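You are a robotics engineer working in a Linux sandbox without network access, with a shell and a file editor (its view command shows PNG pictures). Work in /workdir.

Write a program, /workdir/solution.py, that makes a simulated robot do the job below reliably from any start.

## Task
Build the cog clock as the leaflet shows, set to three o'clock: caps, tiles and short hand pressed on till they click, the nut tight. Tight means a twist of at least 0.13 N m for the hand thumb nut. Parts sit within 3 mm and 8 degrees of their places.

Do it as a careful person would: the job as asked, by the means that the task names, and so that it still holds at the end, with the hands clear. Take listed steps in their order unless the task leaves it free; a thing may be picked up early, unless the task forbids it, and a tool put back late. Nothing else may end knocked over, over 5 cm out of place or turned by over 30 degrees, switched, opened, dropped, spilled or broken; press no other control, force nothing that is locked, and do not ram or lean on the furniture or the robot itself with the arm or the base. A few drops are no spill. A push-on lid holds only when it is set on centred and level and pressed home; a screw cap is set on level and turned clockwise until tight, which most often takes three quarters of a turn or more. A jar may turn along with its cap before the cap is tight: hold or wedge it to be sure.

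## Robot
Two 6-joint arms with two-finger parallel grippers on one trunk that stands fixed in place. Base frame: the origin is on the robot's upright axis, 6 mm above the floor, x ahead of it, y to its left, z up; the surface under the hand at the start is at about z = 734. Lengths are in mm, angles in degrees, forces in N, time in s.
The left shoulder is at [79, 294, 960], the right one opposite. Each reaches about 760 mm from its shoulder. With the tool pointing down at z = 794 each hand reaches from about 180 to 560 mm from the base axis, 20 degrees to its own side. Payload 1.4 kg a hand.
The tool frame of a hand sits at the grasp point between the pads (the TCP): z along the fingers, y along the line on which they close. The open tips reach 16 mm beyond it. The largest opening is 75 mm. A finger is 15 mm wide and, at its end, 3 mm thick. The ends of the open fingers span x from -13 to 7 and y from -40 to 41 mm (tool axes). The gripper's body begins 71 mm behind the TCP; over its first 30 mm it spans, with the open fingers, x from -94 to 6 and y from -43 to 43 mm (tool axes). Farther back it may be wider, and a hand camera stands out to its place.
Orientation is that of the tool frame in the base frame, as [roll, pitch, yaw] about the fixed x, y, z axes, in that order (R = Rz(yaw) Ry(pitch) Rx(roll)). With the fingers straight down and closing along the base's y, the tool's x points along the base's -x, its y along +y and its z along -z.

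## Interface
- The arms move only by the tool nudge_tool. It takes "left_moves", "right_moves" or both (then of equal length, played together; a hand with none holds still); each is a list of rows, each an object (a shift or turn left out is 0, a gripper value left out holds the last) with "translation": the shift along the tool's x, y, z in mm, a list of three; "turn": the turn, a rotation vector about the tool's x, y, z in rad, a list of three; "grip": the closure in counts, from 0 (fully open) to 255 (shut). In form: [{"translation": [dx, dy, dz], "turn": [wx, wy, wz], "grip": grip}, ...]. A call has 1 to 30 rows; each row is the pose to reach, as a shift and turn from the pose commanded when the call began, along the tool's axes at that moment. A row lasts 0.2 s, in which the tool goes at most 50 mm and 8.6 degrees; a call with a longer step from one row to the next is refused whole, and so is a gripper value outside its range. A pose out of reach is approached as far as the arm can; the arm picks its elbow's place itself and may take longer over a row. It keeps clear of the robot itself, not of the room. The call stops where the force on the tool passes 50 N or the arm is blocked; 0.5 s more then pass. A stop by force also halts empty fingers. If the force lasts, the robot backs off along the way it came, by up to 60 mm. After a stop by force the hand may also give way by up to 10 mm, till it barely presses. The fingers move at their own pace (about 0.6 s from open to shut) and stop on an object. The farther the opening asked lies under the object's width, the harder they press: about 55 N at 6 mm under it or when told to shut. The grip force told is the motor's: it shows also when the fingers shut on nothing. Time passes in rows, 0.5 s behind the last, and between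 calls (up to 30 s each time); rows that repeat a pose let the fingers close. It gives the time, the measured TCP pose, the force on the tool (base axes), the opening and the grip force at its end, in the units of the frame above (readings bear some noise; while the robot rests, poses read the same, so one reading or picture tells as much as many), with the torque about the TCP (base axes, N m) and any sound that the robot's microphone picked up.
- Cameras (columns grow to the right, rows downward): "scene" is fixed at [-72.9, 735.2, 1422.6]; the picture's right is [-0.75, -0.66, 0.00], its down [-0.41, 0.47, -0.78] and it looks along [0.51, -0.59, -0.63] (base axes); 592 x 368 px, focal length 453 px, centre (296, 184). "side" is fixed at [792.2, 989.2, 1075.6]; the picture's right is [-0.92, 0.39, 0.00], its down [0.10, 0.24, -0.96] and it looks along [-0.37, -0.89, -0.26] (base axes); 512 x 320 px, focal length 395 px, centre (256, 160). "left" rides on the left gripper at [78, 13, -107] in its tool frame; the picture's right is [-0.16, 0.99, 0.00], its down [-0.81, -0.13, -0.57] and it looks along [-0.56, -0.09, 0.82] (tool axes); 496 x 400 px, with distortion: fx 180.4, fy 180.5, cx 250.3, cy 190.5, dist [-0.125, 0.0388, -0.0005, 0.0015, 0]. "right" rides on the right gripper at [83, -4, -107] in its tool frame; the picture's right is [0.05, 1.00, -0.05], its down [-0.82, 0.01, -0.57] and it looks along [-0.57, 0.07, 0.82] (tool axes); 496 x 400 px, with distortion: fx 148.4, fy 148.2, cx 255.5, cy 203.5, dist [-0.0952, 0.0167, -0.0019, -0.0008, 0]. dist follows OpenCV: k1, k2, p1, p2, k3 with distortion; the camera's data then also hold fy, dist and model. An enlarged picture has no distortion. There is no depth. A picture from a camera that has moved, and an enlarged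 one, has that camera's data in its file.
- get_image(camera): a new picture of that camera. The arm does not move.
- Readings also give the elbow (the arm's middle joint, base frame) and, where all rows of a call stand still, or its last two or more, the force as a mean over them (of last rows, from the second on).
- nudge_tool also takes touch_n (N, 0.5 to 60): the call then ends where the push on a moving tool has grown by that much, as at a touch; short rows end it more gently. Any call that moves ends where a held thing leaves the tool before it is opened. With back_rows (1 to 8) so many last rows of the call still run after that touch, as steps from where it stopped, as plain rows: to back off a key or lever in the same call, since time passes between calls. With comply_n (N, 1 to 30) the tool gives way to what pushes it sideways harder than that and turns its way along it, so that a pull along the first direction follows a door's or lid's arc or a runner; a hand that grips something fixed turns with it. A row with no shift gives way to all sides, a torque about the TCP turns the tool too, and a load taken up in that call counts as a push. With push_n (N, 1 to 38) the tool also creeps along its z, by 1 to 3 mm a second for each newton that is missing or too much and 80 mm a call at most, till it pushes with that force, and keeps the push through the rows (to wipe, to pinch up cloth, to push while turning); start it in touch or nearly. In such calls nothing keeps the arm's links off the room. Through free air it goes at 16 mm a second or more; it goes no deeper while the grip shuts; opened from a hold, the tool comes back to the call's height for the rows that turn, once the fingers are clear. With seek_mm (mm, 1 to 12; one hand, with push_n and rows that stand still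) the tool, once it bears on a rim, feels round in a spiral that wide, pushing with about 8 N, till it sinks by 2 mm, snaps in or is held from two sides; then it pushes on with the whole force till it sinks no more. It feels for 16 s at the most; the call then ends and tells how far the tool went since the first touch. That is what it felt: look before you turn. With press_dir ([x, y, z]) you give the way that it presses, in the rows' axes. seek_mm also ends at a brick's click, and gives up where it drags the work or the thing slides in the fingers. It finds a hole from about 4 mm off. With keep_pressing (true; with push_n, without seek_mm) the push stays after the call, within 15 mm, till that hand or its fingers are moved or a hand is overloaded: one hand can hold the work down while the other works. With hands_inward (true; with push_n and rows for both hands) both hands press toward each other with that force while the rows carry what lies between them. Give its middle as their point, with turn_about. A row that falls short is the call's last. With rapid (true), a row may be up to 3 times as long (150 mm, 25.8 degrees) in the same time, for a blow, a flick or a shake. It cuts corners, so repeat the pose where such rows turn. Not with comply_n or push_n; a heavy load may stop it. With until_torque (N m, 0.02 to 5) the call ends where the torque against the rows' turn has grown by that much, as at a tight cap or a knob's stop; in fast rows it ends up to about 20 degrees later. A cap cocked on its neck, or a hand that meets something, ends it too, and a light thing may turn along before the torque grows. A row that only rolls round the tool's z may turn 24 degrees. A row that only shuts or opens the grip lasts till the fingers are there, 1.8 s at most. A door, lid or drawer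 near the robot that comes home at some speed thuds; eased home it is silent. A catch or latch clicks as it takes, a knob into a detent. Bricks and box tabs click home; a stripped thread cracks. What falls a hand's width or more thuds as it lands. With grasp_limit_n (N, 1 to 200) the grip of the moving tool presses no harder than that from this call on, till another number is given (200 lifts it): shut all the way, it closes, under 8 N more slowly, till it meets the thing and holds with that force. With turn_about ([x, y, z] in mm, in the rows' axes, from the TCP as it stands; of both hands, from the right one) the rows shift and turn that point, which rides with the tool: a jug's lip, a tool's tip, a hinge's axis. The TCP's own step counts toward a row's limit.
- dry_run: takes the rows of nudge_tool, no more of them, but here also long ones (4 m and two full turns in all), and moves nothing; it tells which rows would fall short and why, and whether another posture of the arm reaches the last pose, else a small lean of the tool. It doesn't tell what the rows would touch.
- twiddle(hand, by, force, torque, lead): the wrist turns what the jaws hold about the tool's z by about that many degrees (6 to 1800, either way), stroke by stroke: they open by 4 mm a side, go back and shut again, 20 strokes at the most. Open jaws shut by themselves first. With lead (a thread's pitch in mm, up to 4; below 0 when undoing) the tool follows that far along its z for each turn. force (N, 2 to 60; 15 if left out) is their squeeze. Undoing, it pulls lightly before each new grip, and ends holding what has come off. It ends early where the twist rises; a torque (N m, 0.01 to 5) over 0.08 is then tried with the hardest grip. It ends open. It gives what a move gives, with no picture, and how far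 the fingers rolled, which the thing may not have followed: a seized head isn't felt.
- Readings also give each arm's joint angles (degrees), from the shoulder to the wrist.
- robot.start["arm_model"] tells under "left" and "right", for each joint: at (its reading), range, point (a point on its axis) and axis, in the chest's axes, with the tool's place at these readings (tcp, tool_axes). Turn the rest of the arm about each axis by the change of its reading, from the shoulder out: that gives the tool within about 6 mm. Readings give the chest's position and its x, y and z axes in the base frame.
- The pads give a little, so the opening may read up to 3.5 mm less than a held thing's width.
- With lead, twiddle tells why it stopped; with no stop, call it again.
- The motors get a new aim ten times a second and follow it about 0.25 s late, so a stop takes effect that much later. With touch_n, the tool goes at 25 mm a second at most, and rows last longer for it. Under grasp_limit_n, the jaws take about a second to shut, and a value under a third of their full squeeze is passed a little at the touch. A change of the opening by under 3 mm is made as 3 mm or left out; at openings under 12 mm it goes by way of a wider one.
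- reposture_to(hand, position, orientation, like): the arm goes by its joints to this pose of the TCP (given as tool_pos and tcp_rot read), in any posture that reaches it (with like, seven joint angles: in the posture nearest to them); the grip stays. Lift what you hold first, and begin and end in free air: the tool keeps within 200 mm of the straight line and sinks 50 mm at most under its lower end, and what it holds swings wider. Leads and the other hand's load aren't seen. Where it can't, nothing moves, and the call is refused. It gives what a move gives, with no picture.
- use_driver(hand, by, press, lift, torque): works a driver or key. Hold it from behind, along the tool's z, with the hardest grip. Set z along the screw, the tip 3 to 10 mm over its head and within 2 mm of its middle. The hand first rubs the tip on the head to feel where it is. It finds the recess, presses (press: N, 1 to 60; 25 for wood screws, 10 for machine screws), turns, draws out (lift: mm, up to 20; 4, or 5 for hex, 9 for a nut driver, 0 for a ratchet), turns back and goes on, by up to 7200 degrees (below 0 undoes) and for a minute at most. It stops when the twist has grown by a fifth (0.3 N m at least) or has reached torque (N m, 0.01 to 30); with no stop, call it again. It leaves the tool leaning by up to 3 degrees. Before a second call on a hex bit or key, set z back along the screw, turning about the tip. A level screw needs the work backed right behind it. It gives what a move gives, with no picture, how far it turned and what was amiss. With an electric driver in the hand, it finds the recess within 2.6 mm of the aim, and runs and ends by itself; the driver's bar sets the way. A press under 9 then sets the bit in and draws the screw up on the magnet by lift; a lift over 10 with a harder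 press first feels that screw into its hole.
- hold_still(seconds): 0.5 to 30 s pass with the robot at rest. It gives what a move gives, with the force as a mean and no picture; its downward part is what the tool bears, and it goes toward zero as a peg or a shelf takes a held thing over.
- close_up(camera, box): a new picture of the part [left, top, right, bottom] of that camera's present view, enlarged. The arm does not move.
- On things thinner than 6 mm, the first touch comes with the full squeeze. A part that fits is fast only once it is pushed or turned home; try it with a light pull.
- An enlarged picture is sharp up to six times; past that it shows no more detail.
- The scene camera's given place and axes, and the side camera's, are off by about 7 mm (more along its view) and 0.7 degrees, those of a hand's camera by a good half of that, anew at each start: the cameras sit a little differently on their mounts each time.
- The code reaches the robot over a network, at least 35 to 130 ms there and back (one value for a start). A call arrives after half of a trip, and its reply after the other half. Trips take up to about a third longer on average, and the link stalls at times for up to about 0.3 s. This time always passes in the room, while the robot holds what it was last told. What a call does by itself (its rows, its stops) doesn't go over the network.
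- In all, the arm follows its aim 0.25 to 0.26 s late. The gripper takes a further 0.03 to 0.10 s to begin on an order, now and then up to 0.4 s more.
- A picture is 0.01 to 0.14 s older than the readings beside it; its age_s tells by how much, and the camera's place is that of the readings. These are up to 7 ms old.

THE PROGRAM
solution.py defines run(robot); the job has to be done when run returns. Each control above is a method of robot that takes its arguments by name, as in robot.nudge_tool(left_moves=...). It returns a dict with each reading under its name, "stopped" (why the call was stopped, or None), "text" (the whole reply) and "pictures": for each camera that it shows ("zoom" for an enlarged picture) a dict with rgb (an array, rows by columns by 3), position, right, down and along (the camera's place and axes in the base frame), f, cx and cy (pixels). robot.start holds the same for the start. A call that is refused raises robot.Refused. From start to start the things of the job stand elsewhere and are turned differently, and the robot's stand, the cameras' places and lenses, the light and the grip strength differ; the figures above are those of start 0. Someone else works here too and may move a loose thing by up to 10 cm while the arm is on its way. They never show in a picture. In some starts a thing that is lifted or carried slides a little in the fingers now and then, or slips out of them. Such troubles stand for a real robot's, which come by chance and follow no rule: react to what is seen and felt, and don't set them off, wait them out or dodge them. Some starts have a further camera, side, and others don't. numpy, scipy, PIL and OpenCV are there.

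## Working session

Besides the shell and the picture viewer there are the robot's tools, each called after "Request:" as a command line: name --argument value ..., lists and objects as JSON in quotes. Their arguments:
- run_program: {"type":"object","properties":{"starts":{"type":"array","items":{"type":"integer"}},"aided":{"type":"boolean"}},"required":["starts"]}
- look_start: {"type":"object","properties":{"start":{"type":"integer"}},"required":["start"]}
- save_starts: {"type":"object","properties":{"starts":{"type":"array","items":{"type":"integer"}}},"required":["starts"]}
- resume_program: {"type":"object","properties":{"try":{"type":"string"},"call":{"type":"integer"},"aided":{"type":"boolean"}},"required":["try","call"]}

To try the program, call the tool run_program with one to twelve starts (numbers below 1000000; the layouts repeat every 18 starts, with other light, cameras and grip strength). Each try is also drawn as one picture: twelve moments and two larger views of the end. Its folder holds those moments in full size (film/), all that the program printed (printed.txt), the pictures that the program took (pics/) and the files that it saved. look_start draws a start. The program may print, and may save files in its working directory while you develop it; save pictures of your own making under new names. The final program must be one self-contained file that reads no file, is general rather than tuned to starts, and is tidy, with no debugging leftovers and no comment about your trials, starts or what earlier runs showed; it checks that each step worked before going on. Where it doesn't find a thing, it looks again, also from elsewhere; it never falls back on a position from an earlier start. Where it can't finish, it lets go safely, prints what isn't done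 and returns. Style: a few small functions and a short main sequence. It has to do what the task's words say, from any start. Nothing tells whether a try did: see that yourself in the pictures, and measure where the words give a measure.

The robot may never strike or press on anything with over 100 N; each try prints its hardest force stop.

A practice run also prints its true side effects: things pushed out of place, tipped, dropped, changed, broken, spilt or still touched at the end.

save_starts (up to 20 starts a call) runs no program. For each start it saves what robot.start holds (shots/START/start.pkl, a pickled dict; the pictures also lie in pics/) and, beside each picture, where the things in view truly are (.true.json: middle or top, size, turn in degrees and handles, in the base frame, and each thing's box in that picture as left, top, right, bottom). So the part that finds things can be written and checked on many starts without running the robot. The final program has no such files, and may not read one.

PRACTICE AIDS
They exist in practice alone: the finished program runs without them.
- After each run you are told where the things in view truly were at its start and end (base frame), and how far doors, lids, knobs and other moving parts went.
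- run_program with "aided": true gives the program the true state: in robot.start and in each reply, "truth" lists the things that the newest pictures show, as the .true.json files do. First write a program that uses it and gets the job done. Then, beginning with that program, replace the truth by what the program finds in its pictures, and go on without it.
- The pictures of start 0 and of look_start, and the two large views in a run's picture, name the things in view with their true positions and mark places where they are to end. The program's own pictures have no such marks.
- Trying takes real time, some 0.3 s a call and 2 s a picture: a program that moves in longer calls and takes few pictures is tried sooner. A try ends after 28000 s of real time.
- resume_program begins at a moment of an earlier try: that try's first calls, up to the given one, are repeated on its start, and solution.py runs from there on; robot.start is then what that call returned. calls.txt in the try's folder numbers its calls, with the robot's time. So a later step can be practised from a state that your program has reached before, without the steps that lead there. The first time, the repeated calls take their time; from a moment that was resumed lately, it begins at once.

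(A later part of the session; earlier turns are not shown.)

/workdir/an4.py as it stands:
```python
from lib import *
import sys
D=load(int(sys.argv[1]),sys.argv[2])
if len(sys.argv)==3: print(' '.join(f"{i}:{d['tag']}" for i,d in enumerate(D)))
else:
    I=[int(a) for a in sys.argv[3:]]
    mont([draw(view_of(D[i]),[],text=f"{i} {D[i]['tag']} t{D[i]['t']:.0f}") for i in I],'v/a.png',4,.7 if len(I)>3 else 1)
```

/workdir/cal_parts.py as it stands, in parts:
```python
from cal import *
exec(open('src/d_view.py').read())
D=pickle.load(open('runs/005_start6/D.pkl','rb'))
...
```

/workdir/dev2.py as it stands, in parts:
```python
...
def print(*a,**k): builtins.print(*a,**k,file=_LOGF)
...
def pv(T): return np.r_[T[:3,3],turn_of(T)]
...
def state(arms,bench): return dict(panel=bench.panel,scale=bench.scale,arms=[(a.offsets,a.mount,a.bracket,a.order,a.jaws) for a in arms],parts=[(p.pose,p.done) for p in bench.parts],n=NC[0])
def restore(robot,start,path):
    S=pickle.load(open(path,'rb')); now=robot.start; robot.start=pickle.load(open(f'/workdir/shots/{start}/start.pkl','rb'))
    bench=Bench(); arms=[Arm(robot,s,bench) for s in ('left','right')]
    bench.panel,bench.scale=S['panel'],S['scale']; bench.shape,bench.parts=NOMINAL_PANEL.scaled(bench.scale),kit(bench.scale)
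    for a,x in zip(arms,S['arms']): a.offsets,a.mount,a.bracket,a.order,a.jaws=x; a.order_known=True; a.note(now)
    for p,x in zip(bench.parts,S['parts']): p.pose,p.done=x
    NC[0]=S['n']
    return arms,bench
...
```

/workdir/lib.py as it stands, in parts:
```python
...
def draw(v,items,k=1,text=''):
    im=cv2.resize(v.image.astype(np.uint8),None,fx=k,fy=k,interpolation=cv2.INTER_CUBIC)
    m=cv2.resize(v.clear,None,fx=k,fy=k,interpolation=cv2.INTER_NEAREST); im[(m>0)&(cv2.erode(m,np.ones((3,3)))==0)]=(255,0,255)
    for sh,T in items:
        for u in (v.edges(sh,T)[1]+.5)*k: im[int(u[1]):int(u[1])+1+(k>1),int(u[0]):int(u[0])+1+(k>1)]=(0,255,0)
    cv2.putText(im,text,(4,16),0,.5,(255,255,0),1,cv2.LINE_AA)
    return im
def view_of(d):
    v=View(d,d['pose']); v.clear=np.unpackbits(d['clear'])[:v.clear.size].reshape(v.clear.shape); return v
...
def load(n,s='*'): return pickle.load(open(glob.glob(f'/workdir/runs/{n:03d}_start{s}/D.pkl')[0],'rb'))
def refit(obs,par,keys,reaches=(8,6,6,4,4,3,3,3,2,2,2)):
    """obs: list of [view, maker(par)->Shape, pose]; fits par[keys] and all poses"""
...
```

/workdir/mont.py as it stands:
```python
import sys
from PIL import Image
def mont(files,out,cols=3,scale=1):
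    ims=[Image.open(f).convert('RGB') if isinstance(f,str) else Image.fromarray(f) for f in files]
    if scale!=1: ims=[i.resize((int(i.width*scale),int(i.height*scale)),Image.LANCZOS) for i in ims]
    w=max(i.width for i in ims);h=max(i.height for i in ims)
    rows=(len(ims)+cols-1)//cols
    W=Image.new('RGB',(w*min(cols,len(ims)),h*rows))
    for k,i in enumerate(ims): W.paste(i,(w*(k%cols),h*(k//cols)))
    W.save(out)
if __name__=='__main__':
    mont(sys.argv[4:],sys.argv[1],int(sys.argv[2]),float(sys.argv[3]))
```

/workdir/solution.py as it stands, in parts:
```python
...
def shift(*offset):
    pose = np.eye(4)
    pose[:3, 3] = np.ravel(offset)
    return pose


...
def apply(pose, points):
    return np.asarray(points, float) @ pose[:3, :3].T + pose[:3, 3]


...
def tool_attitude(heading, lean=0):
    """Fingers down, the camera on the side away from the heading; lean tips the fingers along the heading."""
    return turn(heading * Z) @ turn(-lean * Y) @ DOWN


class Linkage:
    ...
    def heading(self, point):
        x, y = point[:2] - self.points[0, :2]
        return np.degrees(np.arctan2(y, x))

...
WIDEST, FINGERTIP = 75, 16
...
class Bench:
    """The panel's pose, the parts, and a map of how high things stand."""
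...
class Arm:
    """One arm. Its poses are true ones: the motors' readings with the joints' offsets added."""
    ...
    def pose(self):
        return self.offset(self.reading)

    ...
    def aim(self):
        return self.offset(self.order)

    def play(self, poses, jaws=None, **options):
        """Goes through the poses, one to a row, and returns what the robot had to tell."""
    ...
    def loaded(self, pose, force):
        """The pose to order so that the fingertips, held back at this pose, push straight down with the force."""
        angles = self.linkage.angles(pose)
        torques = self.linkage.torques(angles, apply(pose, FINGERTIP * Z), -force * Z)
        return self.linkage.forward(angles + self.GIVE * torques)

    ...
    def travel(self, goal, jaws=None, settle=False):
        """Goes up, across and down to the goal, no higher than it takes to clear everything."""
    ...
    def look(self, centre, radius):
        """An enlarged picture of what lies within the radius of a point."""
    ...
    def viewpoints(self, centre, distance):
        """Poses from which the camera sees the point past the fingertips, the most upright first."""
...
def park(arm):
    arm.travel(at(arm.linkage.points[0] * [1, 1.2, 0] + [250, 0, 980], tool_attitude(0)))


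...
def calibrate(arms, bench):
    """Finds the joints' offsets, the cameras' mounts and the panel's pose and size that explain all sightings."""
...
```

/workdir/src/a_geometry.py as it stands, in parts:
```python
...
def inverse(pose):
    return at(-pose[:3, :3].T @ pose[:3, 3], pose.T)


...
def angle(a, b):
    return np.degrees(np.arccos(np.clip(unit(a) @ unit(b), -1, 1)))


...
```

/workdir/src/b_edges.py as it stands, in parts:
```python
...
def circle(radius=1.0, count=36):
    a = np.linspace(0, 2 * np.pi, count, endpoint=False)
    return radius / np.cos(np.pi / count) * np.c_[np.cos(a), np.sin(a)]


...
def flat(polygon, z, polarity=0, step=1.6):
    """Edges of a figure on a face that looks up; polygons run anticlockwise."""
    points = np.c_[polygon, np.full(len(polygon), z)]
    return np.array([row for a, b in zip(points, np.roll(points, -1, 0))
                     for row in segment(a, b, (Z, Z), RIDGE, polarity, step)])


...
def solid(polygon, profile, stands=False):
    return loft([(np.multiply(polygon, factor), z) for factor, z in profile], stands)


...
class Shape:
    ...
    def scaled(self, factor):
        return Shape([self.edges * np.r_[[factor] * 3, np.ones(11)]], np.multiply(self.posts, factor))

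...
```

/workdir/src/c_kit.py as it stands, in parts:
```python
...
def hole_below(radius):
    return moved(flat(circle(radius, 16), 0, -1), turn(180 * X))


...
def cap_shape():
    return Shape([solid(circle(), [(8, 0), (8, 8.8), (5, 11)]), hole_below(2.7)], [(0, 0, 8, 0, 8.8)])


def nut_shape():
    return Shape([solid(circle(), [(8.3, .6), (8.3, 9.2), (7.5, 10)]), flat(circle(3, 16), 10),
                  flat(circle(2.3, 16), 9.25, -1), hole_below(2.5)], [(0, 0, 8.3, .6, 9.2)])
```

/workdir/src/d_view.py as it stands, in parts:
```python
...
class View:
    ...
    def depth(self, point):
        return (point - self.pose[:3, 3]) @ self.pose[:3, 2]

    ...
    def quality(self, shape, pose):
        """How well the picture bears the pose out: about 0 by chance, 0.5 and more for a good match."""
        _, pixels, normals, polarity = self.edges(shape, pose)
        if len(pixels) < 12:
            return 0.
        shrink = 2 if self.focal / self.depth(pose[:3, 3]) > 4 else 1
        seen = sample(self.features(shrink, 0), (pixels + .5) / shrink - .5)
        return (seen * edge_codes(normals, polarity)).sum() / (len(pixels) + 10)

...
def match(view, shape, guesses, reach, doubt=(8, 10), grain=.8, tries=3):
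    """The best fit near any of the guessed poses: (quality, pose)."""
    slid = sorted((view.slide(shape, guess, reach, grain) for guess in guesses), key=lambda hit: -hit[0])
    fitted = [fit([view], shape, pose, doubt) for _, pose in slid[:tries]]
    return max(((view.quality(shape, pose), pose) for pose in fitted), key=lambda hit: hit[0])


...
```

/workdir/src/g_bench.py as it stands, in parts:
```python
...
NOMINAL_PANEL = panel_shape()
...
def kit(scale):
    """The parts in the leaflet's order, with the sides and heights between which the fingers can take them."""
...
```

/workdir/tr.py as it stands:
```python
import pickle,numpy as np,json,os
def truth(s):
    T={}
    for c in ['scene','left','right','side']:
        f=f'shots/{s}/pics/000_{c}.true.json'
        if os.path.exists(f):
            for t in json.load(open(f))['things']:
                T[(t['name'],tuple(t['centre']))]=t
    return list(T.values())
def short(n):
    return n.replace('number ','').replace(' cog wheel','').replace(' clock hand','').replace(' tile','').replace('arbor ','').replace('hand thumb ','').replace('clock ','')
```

```bash
cd /workdir && python an4.py 16 22 6 22 42 58; tail -2 runs/016_start22/calls.txt
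```

```text
268 383.3 s close_up
269 383.5 s close_up
```

View /workdir/v/a.png

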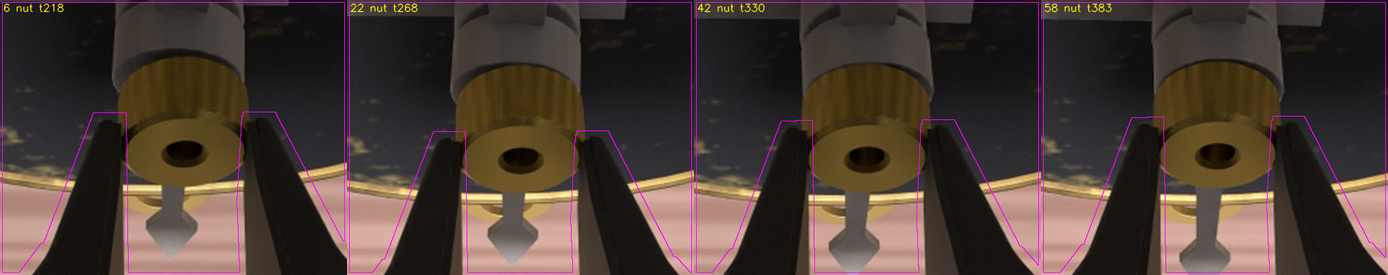

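```bash
cd /workdir && cat > t9.py <<'E'
_extra=extra
def extra(t): return ' | '.join(x for x in _extra(t).split(' | ') if 'joints allow' not in x)
def main(robot):
    path='/workdir/runs/016_start22/N.pkl'; N=pickle.load(open(path,'rb'))
    arms,b=restore(robot,22,path); arm=arms[1]; nut=b.parts[15]
    def tq(): return np.array(arm.reply['right_wrist_torque'])
    def tr():
        r=robot.get_image(camera='right'); T=r['truth']; T=T['things'] if isinstance(T,dict) else T
        return [(t['name'][-5:],t.get('centre'),t.get('yaw'),t.get('foot_top_z')) for t in T if 'nut' in t['name'] or 'long' in t['name']]
    c=apply(b.panel@nut.seat,[0,0,1]); h=arm.linkage.heading(c)
    def g(a): return shift(c)@shift(0,0,3)@tool_attitude(h+a,22)@shift(-1.7,0,-FINGERTIP)
    def stroke(force,limit,push,n):
        now=np.degrees(np.arctan2(*(-arm.aim[1::-1,0])))-h
        arm.play([arm.aim]+[g(a) for a in np.linspace(now,50,int((50-now)/8)+2)]+[g(50)],jaws=26)
        arm.play([g(50)]*2,jaws=0,grasp_limit_n=force); t0=tq()
        t=arm.play([arm.loaded(g(a),push) for a in np.linspace(50,-50,n)],until_torque=limit)
        now=np.degrees(np.arctan2(*(-arm.pose[1::-1,0])))-h
        print('t %.0f'%arm.reply['time'],force,limit,'end %.0f'%now,'T0 %.2f T %.2f'%(t0[2],tq()[2]),'F',arm.force,arm.opening,extra(t),arm.reply['stopped'],tr())
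        if now>-42: arm.order=arm.reading; return True
    for k in range(14):
        if stroke(20,.08,3,14): break
    for force,limit,push in [(20,.08,3),(30,.13,3),(30,.2,3),(55,.2,10),(55,.3,10),(55,.45,15),(55,.7,20)]: stroke(force,limit,push,29)
E
cat src/*.py dev2.py t9.py > solution.py
```

```text
(no output)
```

Request:
resume_program --try "016_start22" --call 269 --aided true

```text
start 22: the program ran to its end; ended at 536 s after 56 calls; force stops 0; side effects: cogs long is still touched; cogs nut is still touched; picture: runs/017_start22/film.png
truly, at the start (base frame, mm): copper cog wheel middle [284.0, 198.0, 759.0], turned -7.0 degrees; silver cog wheel middle [461.0, 314.0, 760.0], turned -56.0 degrees; teal cog wheel middle [576.0, 400.0, 757.0], turned -21.0 degrees; gold cog wheel middle [431.0, 240.0, 760.0], turned 98.0 degrees; red cog wheel middle [433.0, 421.0, 756.0], turned 88.0 degrees; blue cog wheel middle [534.0, 305.0, 760.0], turned 34.0 degrees; long clock hand middle [507.0, -265.0, 758.0], turned -23.0 degrees; arbor cap middle [382.0, -219.0, 759.0], turned 50.0 degrees; arbor cap middle [267.0, -160.0, 759.0], turned -123.0 degrees; arbor cap middle [272.0, 47.0, 759.0], turned -126.0 degrees; number twelve tile middle [286.0, 87.0, 759.0], turned -51.0 degrees; number three tile middle [284.0, -268.0, 759.0], turned 143.0 degrees; number six tile middle [412.0, -324.0, 754.0], turned 81.0 degrees; number nine tile middle [354.0, -102.0, 759.0], turned 109.0 degrees; short clock hand middle [317.0, -314.0, 758.0], turned -80.0 degrees; hand thumb nut middle [257.0, -223.0, 759.0], turned 139.0 degrees
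truly, at the end (base frame, mm): copper cog wheel middle [282.0, 198.0, 758.0], turned -8.0 degrees; silver cog wheel middle [461.0, 314.0, 760.0], turned -56.0 degrees; teal cog wheel middle [576.0, 401.0, 757.0], turned -20.0 degrees; gold cog wheel middle [431.0, 240.0, 760.0], turned 98.0 degrees; red cog wheel middle [434.0, 422.0, 756.0], turned 88.0 degrees; blue cog wheel middle [534.0, 305.0, 760.0], turned 34.0 degrees; long clock hand middle [421.0, 12.0, 834.0], turned -104.0 degrees; arbor cap middle [382.0, -219.0, 759.0], turned 50.0 degrees; arbor cap middle [267.0, -160.0, 759.0], turned -123.0 degrees; arbor cap middle [272.0, 47.0, 759.0], turned -126.0 degrees; number twelve tile middle [286.0, 87.0, 759.0], turned -51.0 degrees; number three tile middle [284.0, -268.0, 759.0], turned 143.0 degrees; number six tile middle [411.0, -325.0, 753.0], turned 84.0 degrees; number nine tile middle [354.0, -102.0, 759.0], turned 109.0 degrees; short clock hand middle [408.0, 50.0, 825.0], turned 168.0 degrees; hand thumb nut middle [429.0, 46.0, 843.0], turned -57.0 degrees
```

```bash
cd /workdir; cut -c1-420 runs/017_start22/log.txt
```

```text
t 395 20 0.08 end -48 T0 -0.01 T 0.03 F [-4.5 -6.5  2.1] 15.7  None [(' hand', [468.0, 42.0, 832.0], -4.0, [823.0, 840.0]), ('b nut', [433.0, 45.0, 844.0], 42.0, [839.0, 849.0])]
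t 405 20 0.08 end -48 T0 -0.05 T 0.05 F [-3.9 -6.   1.2] 16.0  None [(' hand', [468.0, 41.0, 832.0], -5.0, [824.0, 839.0]), ('b nut', [434.0, 45.0, 844.0], -56.0, [839.0, 849.0])]
t 416 20 0.08 end -44 T0 -0.05 T -0.07 F [4.4 3.8 3.2] 15.4 stopped in row 14 (right hand): the torque grew by the amount asked; the commanded pose is now the measured one stopped in row 14 (right hand): the torque grew by the amount asked; the commanded pose is now the measured one [(' hand', [468.0, 41.0, 832.0], -6.0, [826.0, 839.0]), ('b nut', [434.0, 45.0, 844.0], -148.0, [839.0, 848.0])]
t 426 20 0.08 end -47 T0 -0.07 T 0.04 F [4.7 2.6 7. ] 15.7  None [(' hand', [468.0, 41.0, 833.0], -6.0, [827.0, 839.0]), ('b nut', [434.0, 45.0, 843.0], 113.0, [838.0, 848.0])]
t 436 20 0.08 end -46 T0 -0.03 T 0.04 F [-4.  -5.7  1.9] 16.0  None [(' hand', [468.0, 41.0, 833.0], -6.0, [828.0, 838.0]), ('b nut', [434.0, 45.0, 843.0], 14.0, [838.0, 848.0])]
t 445 20 0.08 end -46 T0 -0.04 T 0.07 F [-3.2 -6.1  0.9] 15.7  None [(' hand', [468.0, 41.0, 834.0], -6.0, [829.0, 838.0]), ('b nut', [434.0, 45.0, 843.0], -84.0, [838.0, 848.0])]
t 454 20 0.08 end -9 T0 -0.07 T -0.08 F [2.4 2.8 0.6] 15.4 stopped in row 11 (right hand): the torque grew by the amount asked; the commanded pose is now the measured one stopped in row 11 (right hand): the torque grew by the amount asked; the commanded pose is now the measured one [(' hand', [468.0, 41.0, 834.0], -6.0, [830.0, 838.0]), ('b nut', [434.0, 45.0, 843.0], -144.0, [838.0, 848.0])]
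t 466 20 0.08 end -47 T0 -0.06 T 0.21 F [-4.8 -7.3 -0.1] 15.7  None [(' hand', [466.0, 39.0, 834.0], -10.0, [830.0, 838.0]), ('b nut', [431.0, 45.0, 843.0], 169.0, [838.0, 848.0])]
t 478 30 0.13 end -46 T0 -0.04 T 0.48 F [-4.9 -5.3  1.8] 15.7  None [(' hand', [448.0, 22.0, 834.0], -47.0, [830.0, 838.0]), ('b nut', [424.0, 48.0, 843.0], 122.0, [838.0, 848.0])]
t 490 30 0.2 end -24 T0 -0.10 T -0.05 F [1.  0.3 1.5] 0.0 stopped in row 23 (right hand): the held thing left the tool; the commanded pose is now the measured one stopped in row 23 (right hand): the held thing left the tool; the commanded pose is now the measured one [(' hand', [449.0, 16.0, 834.0], -50.0, [830.0, 838.0]), ('b nut', [427.0, 43.0, 843.0], 110.0, [838.0, 848.0])]
t 500 55 0.2 end -4 T0 0.02 T 0.05 F [-0.3 -1.3  0.4] 0.0 stopped in row 17 (right hand): the held thing left the tool; the commanded pose is now the measured one stopped in row 17 (right hand): the held thing left the tool; the commanded pose is now the measured one [(' hand', [452.0, 15.0, 834.0], -50.0, [830.0, 838.0]), ('b nut', [430.0, 42.0, 843.0], 86.0, [838.0, 848.0])]
t 511 55 0.3 end -45 T0 -0.04 T 0.81 F [-3.7 -4.3  9.9] 15.1  None [(' hand', [417.0, 17.0, 834.0], -104.0, [830.0, 838.0]), ('b nut', [426.0, 51.0, 843.0], 7.0, [838.0, 848.0])]
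t 522 55 0.45 end -44 T0 -0.06 T 0.82 F [ 2.1 -0.2 13.3] 14.6  None [(' hand', [420.0, 13.0, 834.0], -104.0, [830.0, 838.0]), ('b nut', [428.0, 46.0, 843.0], 5.0, [838.0, 848.0])]
t 535 55 0.7 end -48 T0 -0.01 T 0.23 F [-2.9 -2.6 17.1] 15.4  None [(' hand', [421.0, 12.0, 834.0], -104.0, [830.0, 838.0]), ('b nut', [429.0, 46.0, 843.0], -57.0, [838.0, 847.0])]
calls 325 real 430 s, in calls 430
```

```bash
cd /workdir
python - <<'E'
from lib import *
ims=[]
for s in (6,2):
    D=load(13,s)
    print(s,[(i,d['tag'],d['part']) for i,d in enumerate(D) if d['tag'] in('pick','after') or (d['part'] or '').startswith('cap') and d['tag']=='held'])
E
grep -n -i -A14 "^cap" runs/013_start6/printed.txt | cut -c1-140 | head -20
```

```text
6 [(24, 'pick', None), (44, 'after', None), (45, 'after', None), (46, 'pick', None), (47, 'held', 'cap at 4'), (48, 'held', 'cap at 4'), (50, 'held', 'cap at 4'), (52, 'held', 'cap at 4'), (54, 'held', 'cap at 4'), (56, 'held', 'cap at 4'), (58, 'held', 'cap at 4'), (60, 'held', 'cap at 4'), (62, 'held', 'cap at 4'), (64, 'held', 'cap at 4'), (66, 'held', 'cap at 4'), (68, 'held', 'cap at 4'), (70, 'held', 'cap at 4'), (72, 'held', 'cap at 4'), (74, 'held', 'cap at 4'), (76, 'held', 'cap at 4'), (78, 'held', 'cap at 4'), (80, 'held', 'cap at 4')]
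2 [(24, 'pick', None), (25, 'pick', None), (45, 'after', None), (46, 'after', None)]
11:cap at 4 left lean 5 seen 0.37 [ 8.04 -4.15  5.57] over ground 3.5
12-  down [-0.91  0.5  -0.19] [-2.4  2.7 -0.1]
13-  open 14.1 
14-  held 0.26 [-0.77  0.04 -1.01] [ 1.19 -1.13 -0.11]
15-  held 0.27 [ 0.2  -0.02 -0.23] [ 0.8  -0.3  -0.06]
16-  held 0.30 [-0.02 -0.   -0.01] [-0.06 -0.3  -0.01]
17-  held 0.31 [ 0.16  0.03 -0.34] [-0.12 -0.65 -0.02]
18-   A [0.35 0.51 8.31] -> [ 1.68  0.52  4.46 -0.51  0.7  -0.27] F 5 out 
19-  held 0.32 [-0.03  0.03  0.06] [-0.39  0.01  0.02]
20-  held 0.31 [-0.02 -0.04  0.11] [0.25 0.55 0.  ]
21-   C [1.29 0.16 6.65] -> [ 1.79  0.47  4.31  0.19 -0.64 -0.15] F 4 out 
22-  held 0.31 [ 0.02  0.03 -0.03] [-0.26 -0.09  0.01]
23-  held 0.32 [-0.16 -0.01  0.19] [-0.01 -0.49 -0.01]
24-   B [0.55 0.19 8.32] -> [ 1.42  0.46  4.26 -0.99  0.34 -0.39] F 2 out 
25-  held 0.29 [ 0.13 -0.02 -0.17] [ 0.36  0.56 -0.  ]
```

```bash
cd /workdir && python - <<'E'
from lib import *
D=load(13,6); ims=[]
def br(im): return (255*(im/255.)**.6).astype(np.uint8)
for i in (46,47,50):
    d=D[i]; v=view_of(d); sh=cap_shape().scaled(d['scale'])
    if d['hold'] is not None and d['part']: q,P=match(v,sh,[d['tool']@d['hold']],5)
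    else: q,P=match(v,sh,[shift(d['centre']-5*Z)],15)
    ims.append(br(draw(v,[(sh,P)],text='%.2f'%q)))
D=load(16,22)
for i in (4,56,58):
    d=D[i]; v=view_of(d); sh=nut_shape().scaled(d['scale']); q,P=match(v,sh,[shift(d['centre']-5*Z)],5); ims.append(br(draw(v,[(sh,P)],text='%.2f'%q)))
mont(ims,'v/a.png',3,1)
E
```

```text
(no output)
```

View /workdir/v/a.png

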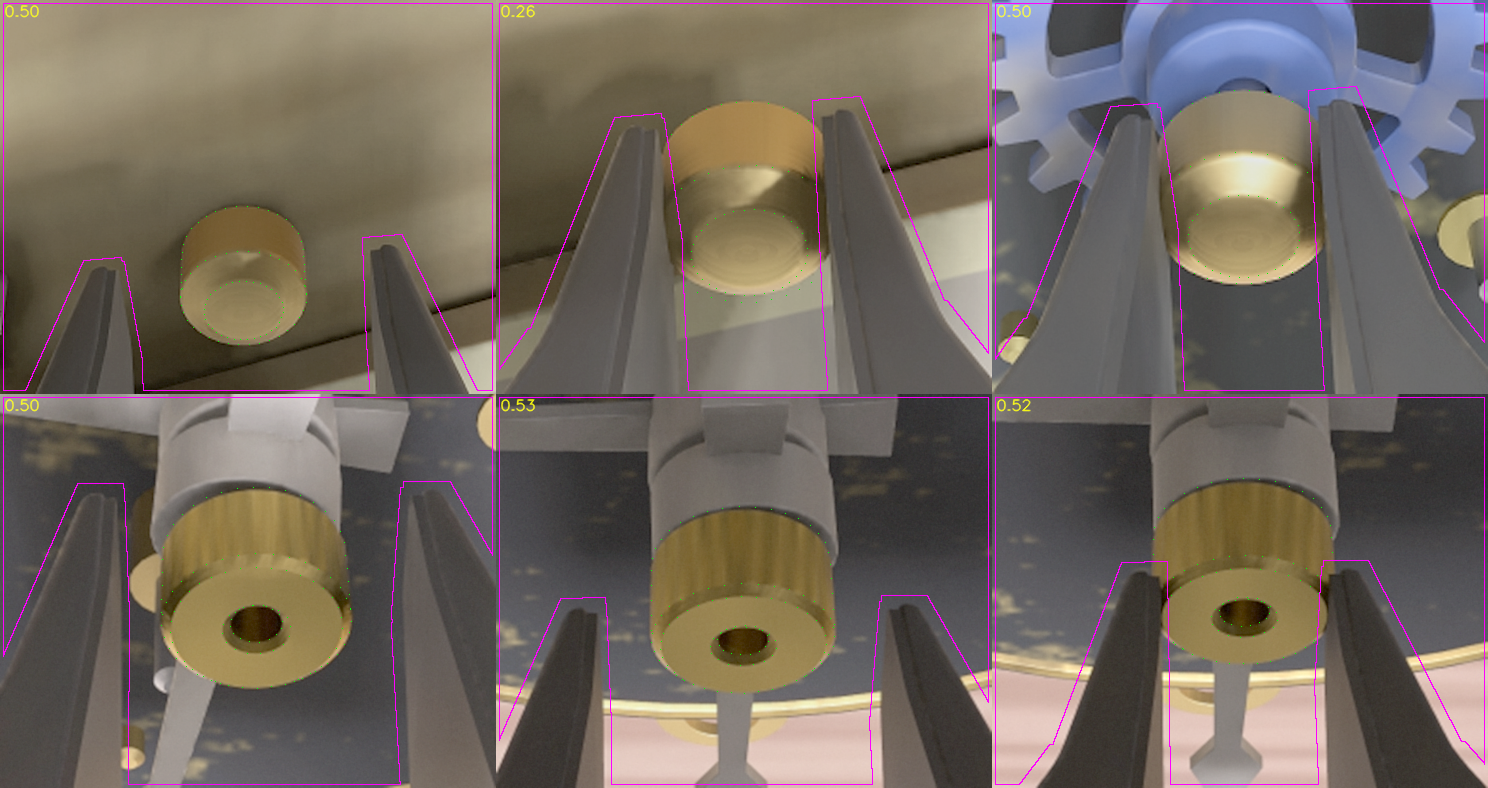

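```bash
cd /workdir && cat > an11.py <<'E'
from lib import *
print([(short(t['name']),t['size']) for t in truth(22) if 'nut' in t['name'] or 'cap' in t['name']])
def onaxis(v,P,seat):
    e=apply(inverse(seat),v.pose[:3,3]); p=apply(inverse(seat),apply(P,5*Z)); d=p-e; k=-(e[:2]@d[:2])/(d[:2]@d[:2]); return np.r_[k*100-100,(e+k*d)-5*Z]
D=load(16,22); sc=D[0]['scale']; pan=NOMINAL_PANEL.scaled(sc)
mk=lambda p:Shape([solid(circle(),[(8.3,p['z0']),(8.3,p['z1']),(p['r1'],10)]),flat(circle(p['r2'],16),10),flat(circle(p['r3'],16),p['z3'],-1)],[(0,0,8.3,.6,9)]).scaled(sc)
par=dict(z0=.6,z1=9.2,r1=7.5,r2=3,r3=2.3,z3=9.25); I=[0,2,4,6,8,20,22,40,42,56,58]
obs=[[view_of(D[i]),mk,None] for i in I]
for o,i in zip(obs,I): o[2]=match(o[0],mk(par),[shift(D[i]['centre']-5*Z)],5)[1]
refit(obs,par,list(par))
for o,i in zip(obs,I):
    q,Pn=match(view_of(D[i+1]),pan,[D[i]['panel']],8); print(i,onaxis(o[0],o[2],Pn@shift(0,0,57*sc)),angle(o[2][:3,2],Pn[:3,2]).round(1))
D=load(13,6); sc=D[50]['scale']; pan=NOMINAL_PANEL.scaled(sc)
mk=lambda p:Shape([solid(circle(),[(8,0),(8,p['z1']),(p['r1'],p['z2'])])],[(0,0,8,0,8.5)]).scaled(sc)
par=dict(z1=8.8,r1=5,z2=11); I=[46,47,52,56,60,64,68,72]
obs=[[view_of(D[i]),mk,None] for i in I]
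for o,i in zip(obs,I): o[2]=match(o[0],mk(par),[shift(D[i]['centre']-5*Z)],15)[1]
refit(obs,par,list(par))
for o,i in list(zip(obs,I))[2:]:
    q,Pn=match(view_of(D[i+1]),pan,[D[i]['panel']],8); print(i,onaxis(o[0],o[2],Pn@kit(sc)[6].seat),angle(o[2][:3,2],Pn[:3,2]).round(1))
E
python an11.py
```

```text
[('cap', [16.0, 16.0, 11.0]), ('cap', [16.0, 16.0, 11.0]), ('cap', [16.0, 16.0, 11.0]), ('nut', [17.0, 16.0, 10.0])]
{'z0': 1.13, 'z1': 9.23, 'r1': 7.47, 'r2': 2.95, 'r3': 2.25, 'z3': 9.33} [0.27 0.28 0.26 0.21 0.32 0.34 0.2  0.28 0.24 0.27 0.42]
0 [3.59 0.02 0.01 3.78] 0.2
2 [4.09 0.   0.   3.81] 0.2
4 [3.98 0.02 0.01 3.87] 0.2
6 [4.   0.11 0.   3.59] 0.2
8 [3.94 0.04 0.   3.76] 0.2
20 [3.83 0.15 0.01 3.12] 0.2
22 [ 3.71 -0.11 -0.    3.12] 0.1
40 [3.86 0.12 0.01 2.16] 0.1
42 [3.5  0.03 0.   2.2 ] 0.0
56 [3.91 0.07 0.   1.5 ] 0.1
58 [6.09 0.17 0.01 1.09] 0.9
{'z1': 9.1, 'r1': 5.13, 'z2': 10.95} [0.43 1.07 0.66 0.44 0.75 0.76 0.6  0.44]
52 [ 1.47  0.17 -0.12  2.22] 2.0
56 [-2.13  0.12 -0.09  1.36] 3.7
60 [ 1.54  0.16 -0.11  2.47] 2.9
64 [ 1.13  0.03 -0.02  2.4 ] 1.3
68 [ 1.06  0.09 -0.06  2.48] 1.6
72 [ 1.15  0.05 -0.04  2.21] 1.3
```

```bash
cd /workdir && python - <<'E'
s=open('src/c_kit.py').read()
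s=s.replace("[(8, 0), (8, 8.8), (5, 11)]), hole_below(2.7)], [(0, 0, 8, 0, 8.8)])","[(8.1, 0), (8.1, 9.2), (5.2, 11.1)]), hole_below(2.7)], [(0, 0, 8, 0, 9)])")
s=s.replace("""[(8.3, .6), (8.3, 9.2), (7.5, 10)]), flat(circle(3, 16), 10),
                  flat(circle(2.3, 16), 9.25, -1), hole_below(2.5)], [(0, 0, 8.3, .6, 9.2)])""","""[(8.6, .8), (8.6, 9.2), (7.8, 10)]), flat(circle(3.05, 16), 10),
                  flat(circle(2.3, 16), 9.3, -1), hole_below(2.5)], [(0, 0, 8.6, .8, 9.2)])""")
open('src/c_kit.py','w').write(s)
s=open('src/d_view.py').read()
s=s.replace("shrink = 2 if self.focal / self.depth(pose[:3, 3]) > 4 else 1","shrink = int(np.clip(round(self.focal / self.depth(pose[:3, 3]) / 2.5), 1, 4))")
open('src/d_view.py','w').write(s)
E
cat > t5.py <<'E'
def main(robot):
    bench=Bench(); arms=[Arm(robot,s,bench) for s in ('left','right')]
    calibrate(arms,bench)
    print(pv(bench.panel),bench.scale,arms[1].reply['time'])
    for a in arms: print(a.offsets,pv(a.mount@inverse(a.bracket)))
    pickle.dump(state(arms,bench),open('S.pkl','wb'))
    for arm,xs in zip(arms,((-330,-170,0),(170,330))):
        for i,x in enumerate(xs):
            for y in (-130,110)[::(-1)**i]:
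                c=apply(bench.panel,(x,y*(1.4 if x==0 else 1),-28)); P=arm.viewpoints(c,290)
                if not len(P): print('no view',x,y); continue
                arm.travel(P[0],jaws=0); TAG[0]='wide'; arm.look(c,200)
                TAG[0]='tile'
                R=(arm.pose@arm.mount)[:3,:3]
                for u,w in itertools.product((-1,0,1),(-1,0,1)): arm.look(c+R@[u*110,w*80,0],100)
        park(arm)
E
cat src/*.py dev2.py t5.py > solution.py; python an4.py 11 8 24 29 34 39 44 49 54 59 64 69; df -h /workdir | tail -1; du -sh runs
```

```text
/dev/vda        252G  3.1G   79G   4% /
1.6G	runs
```

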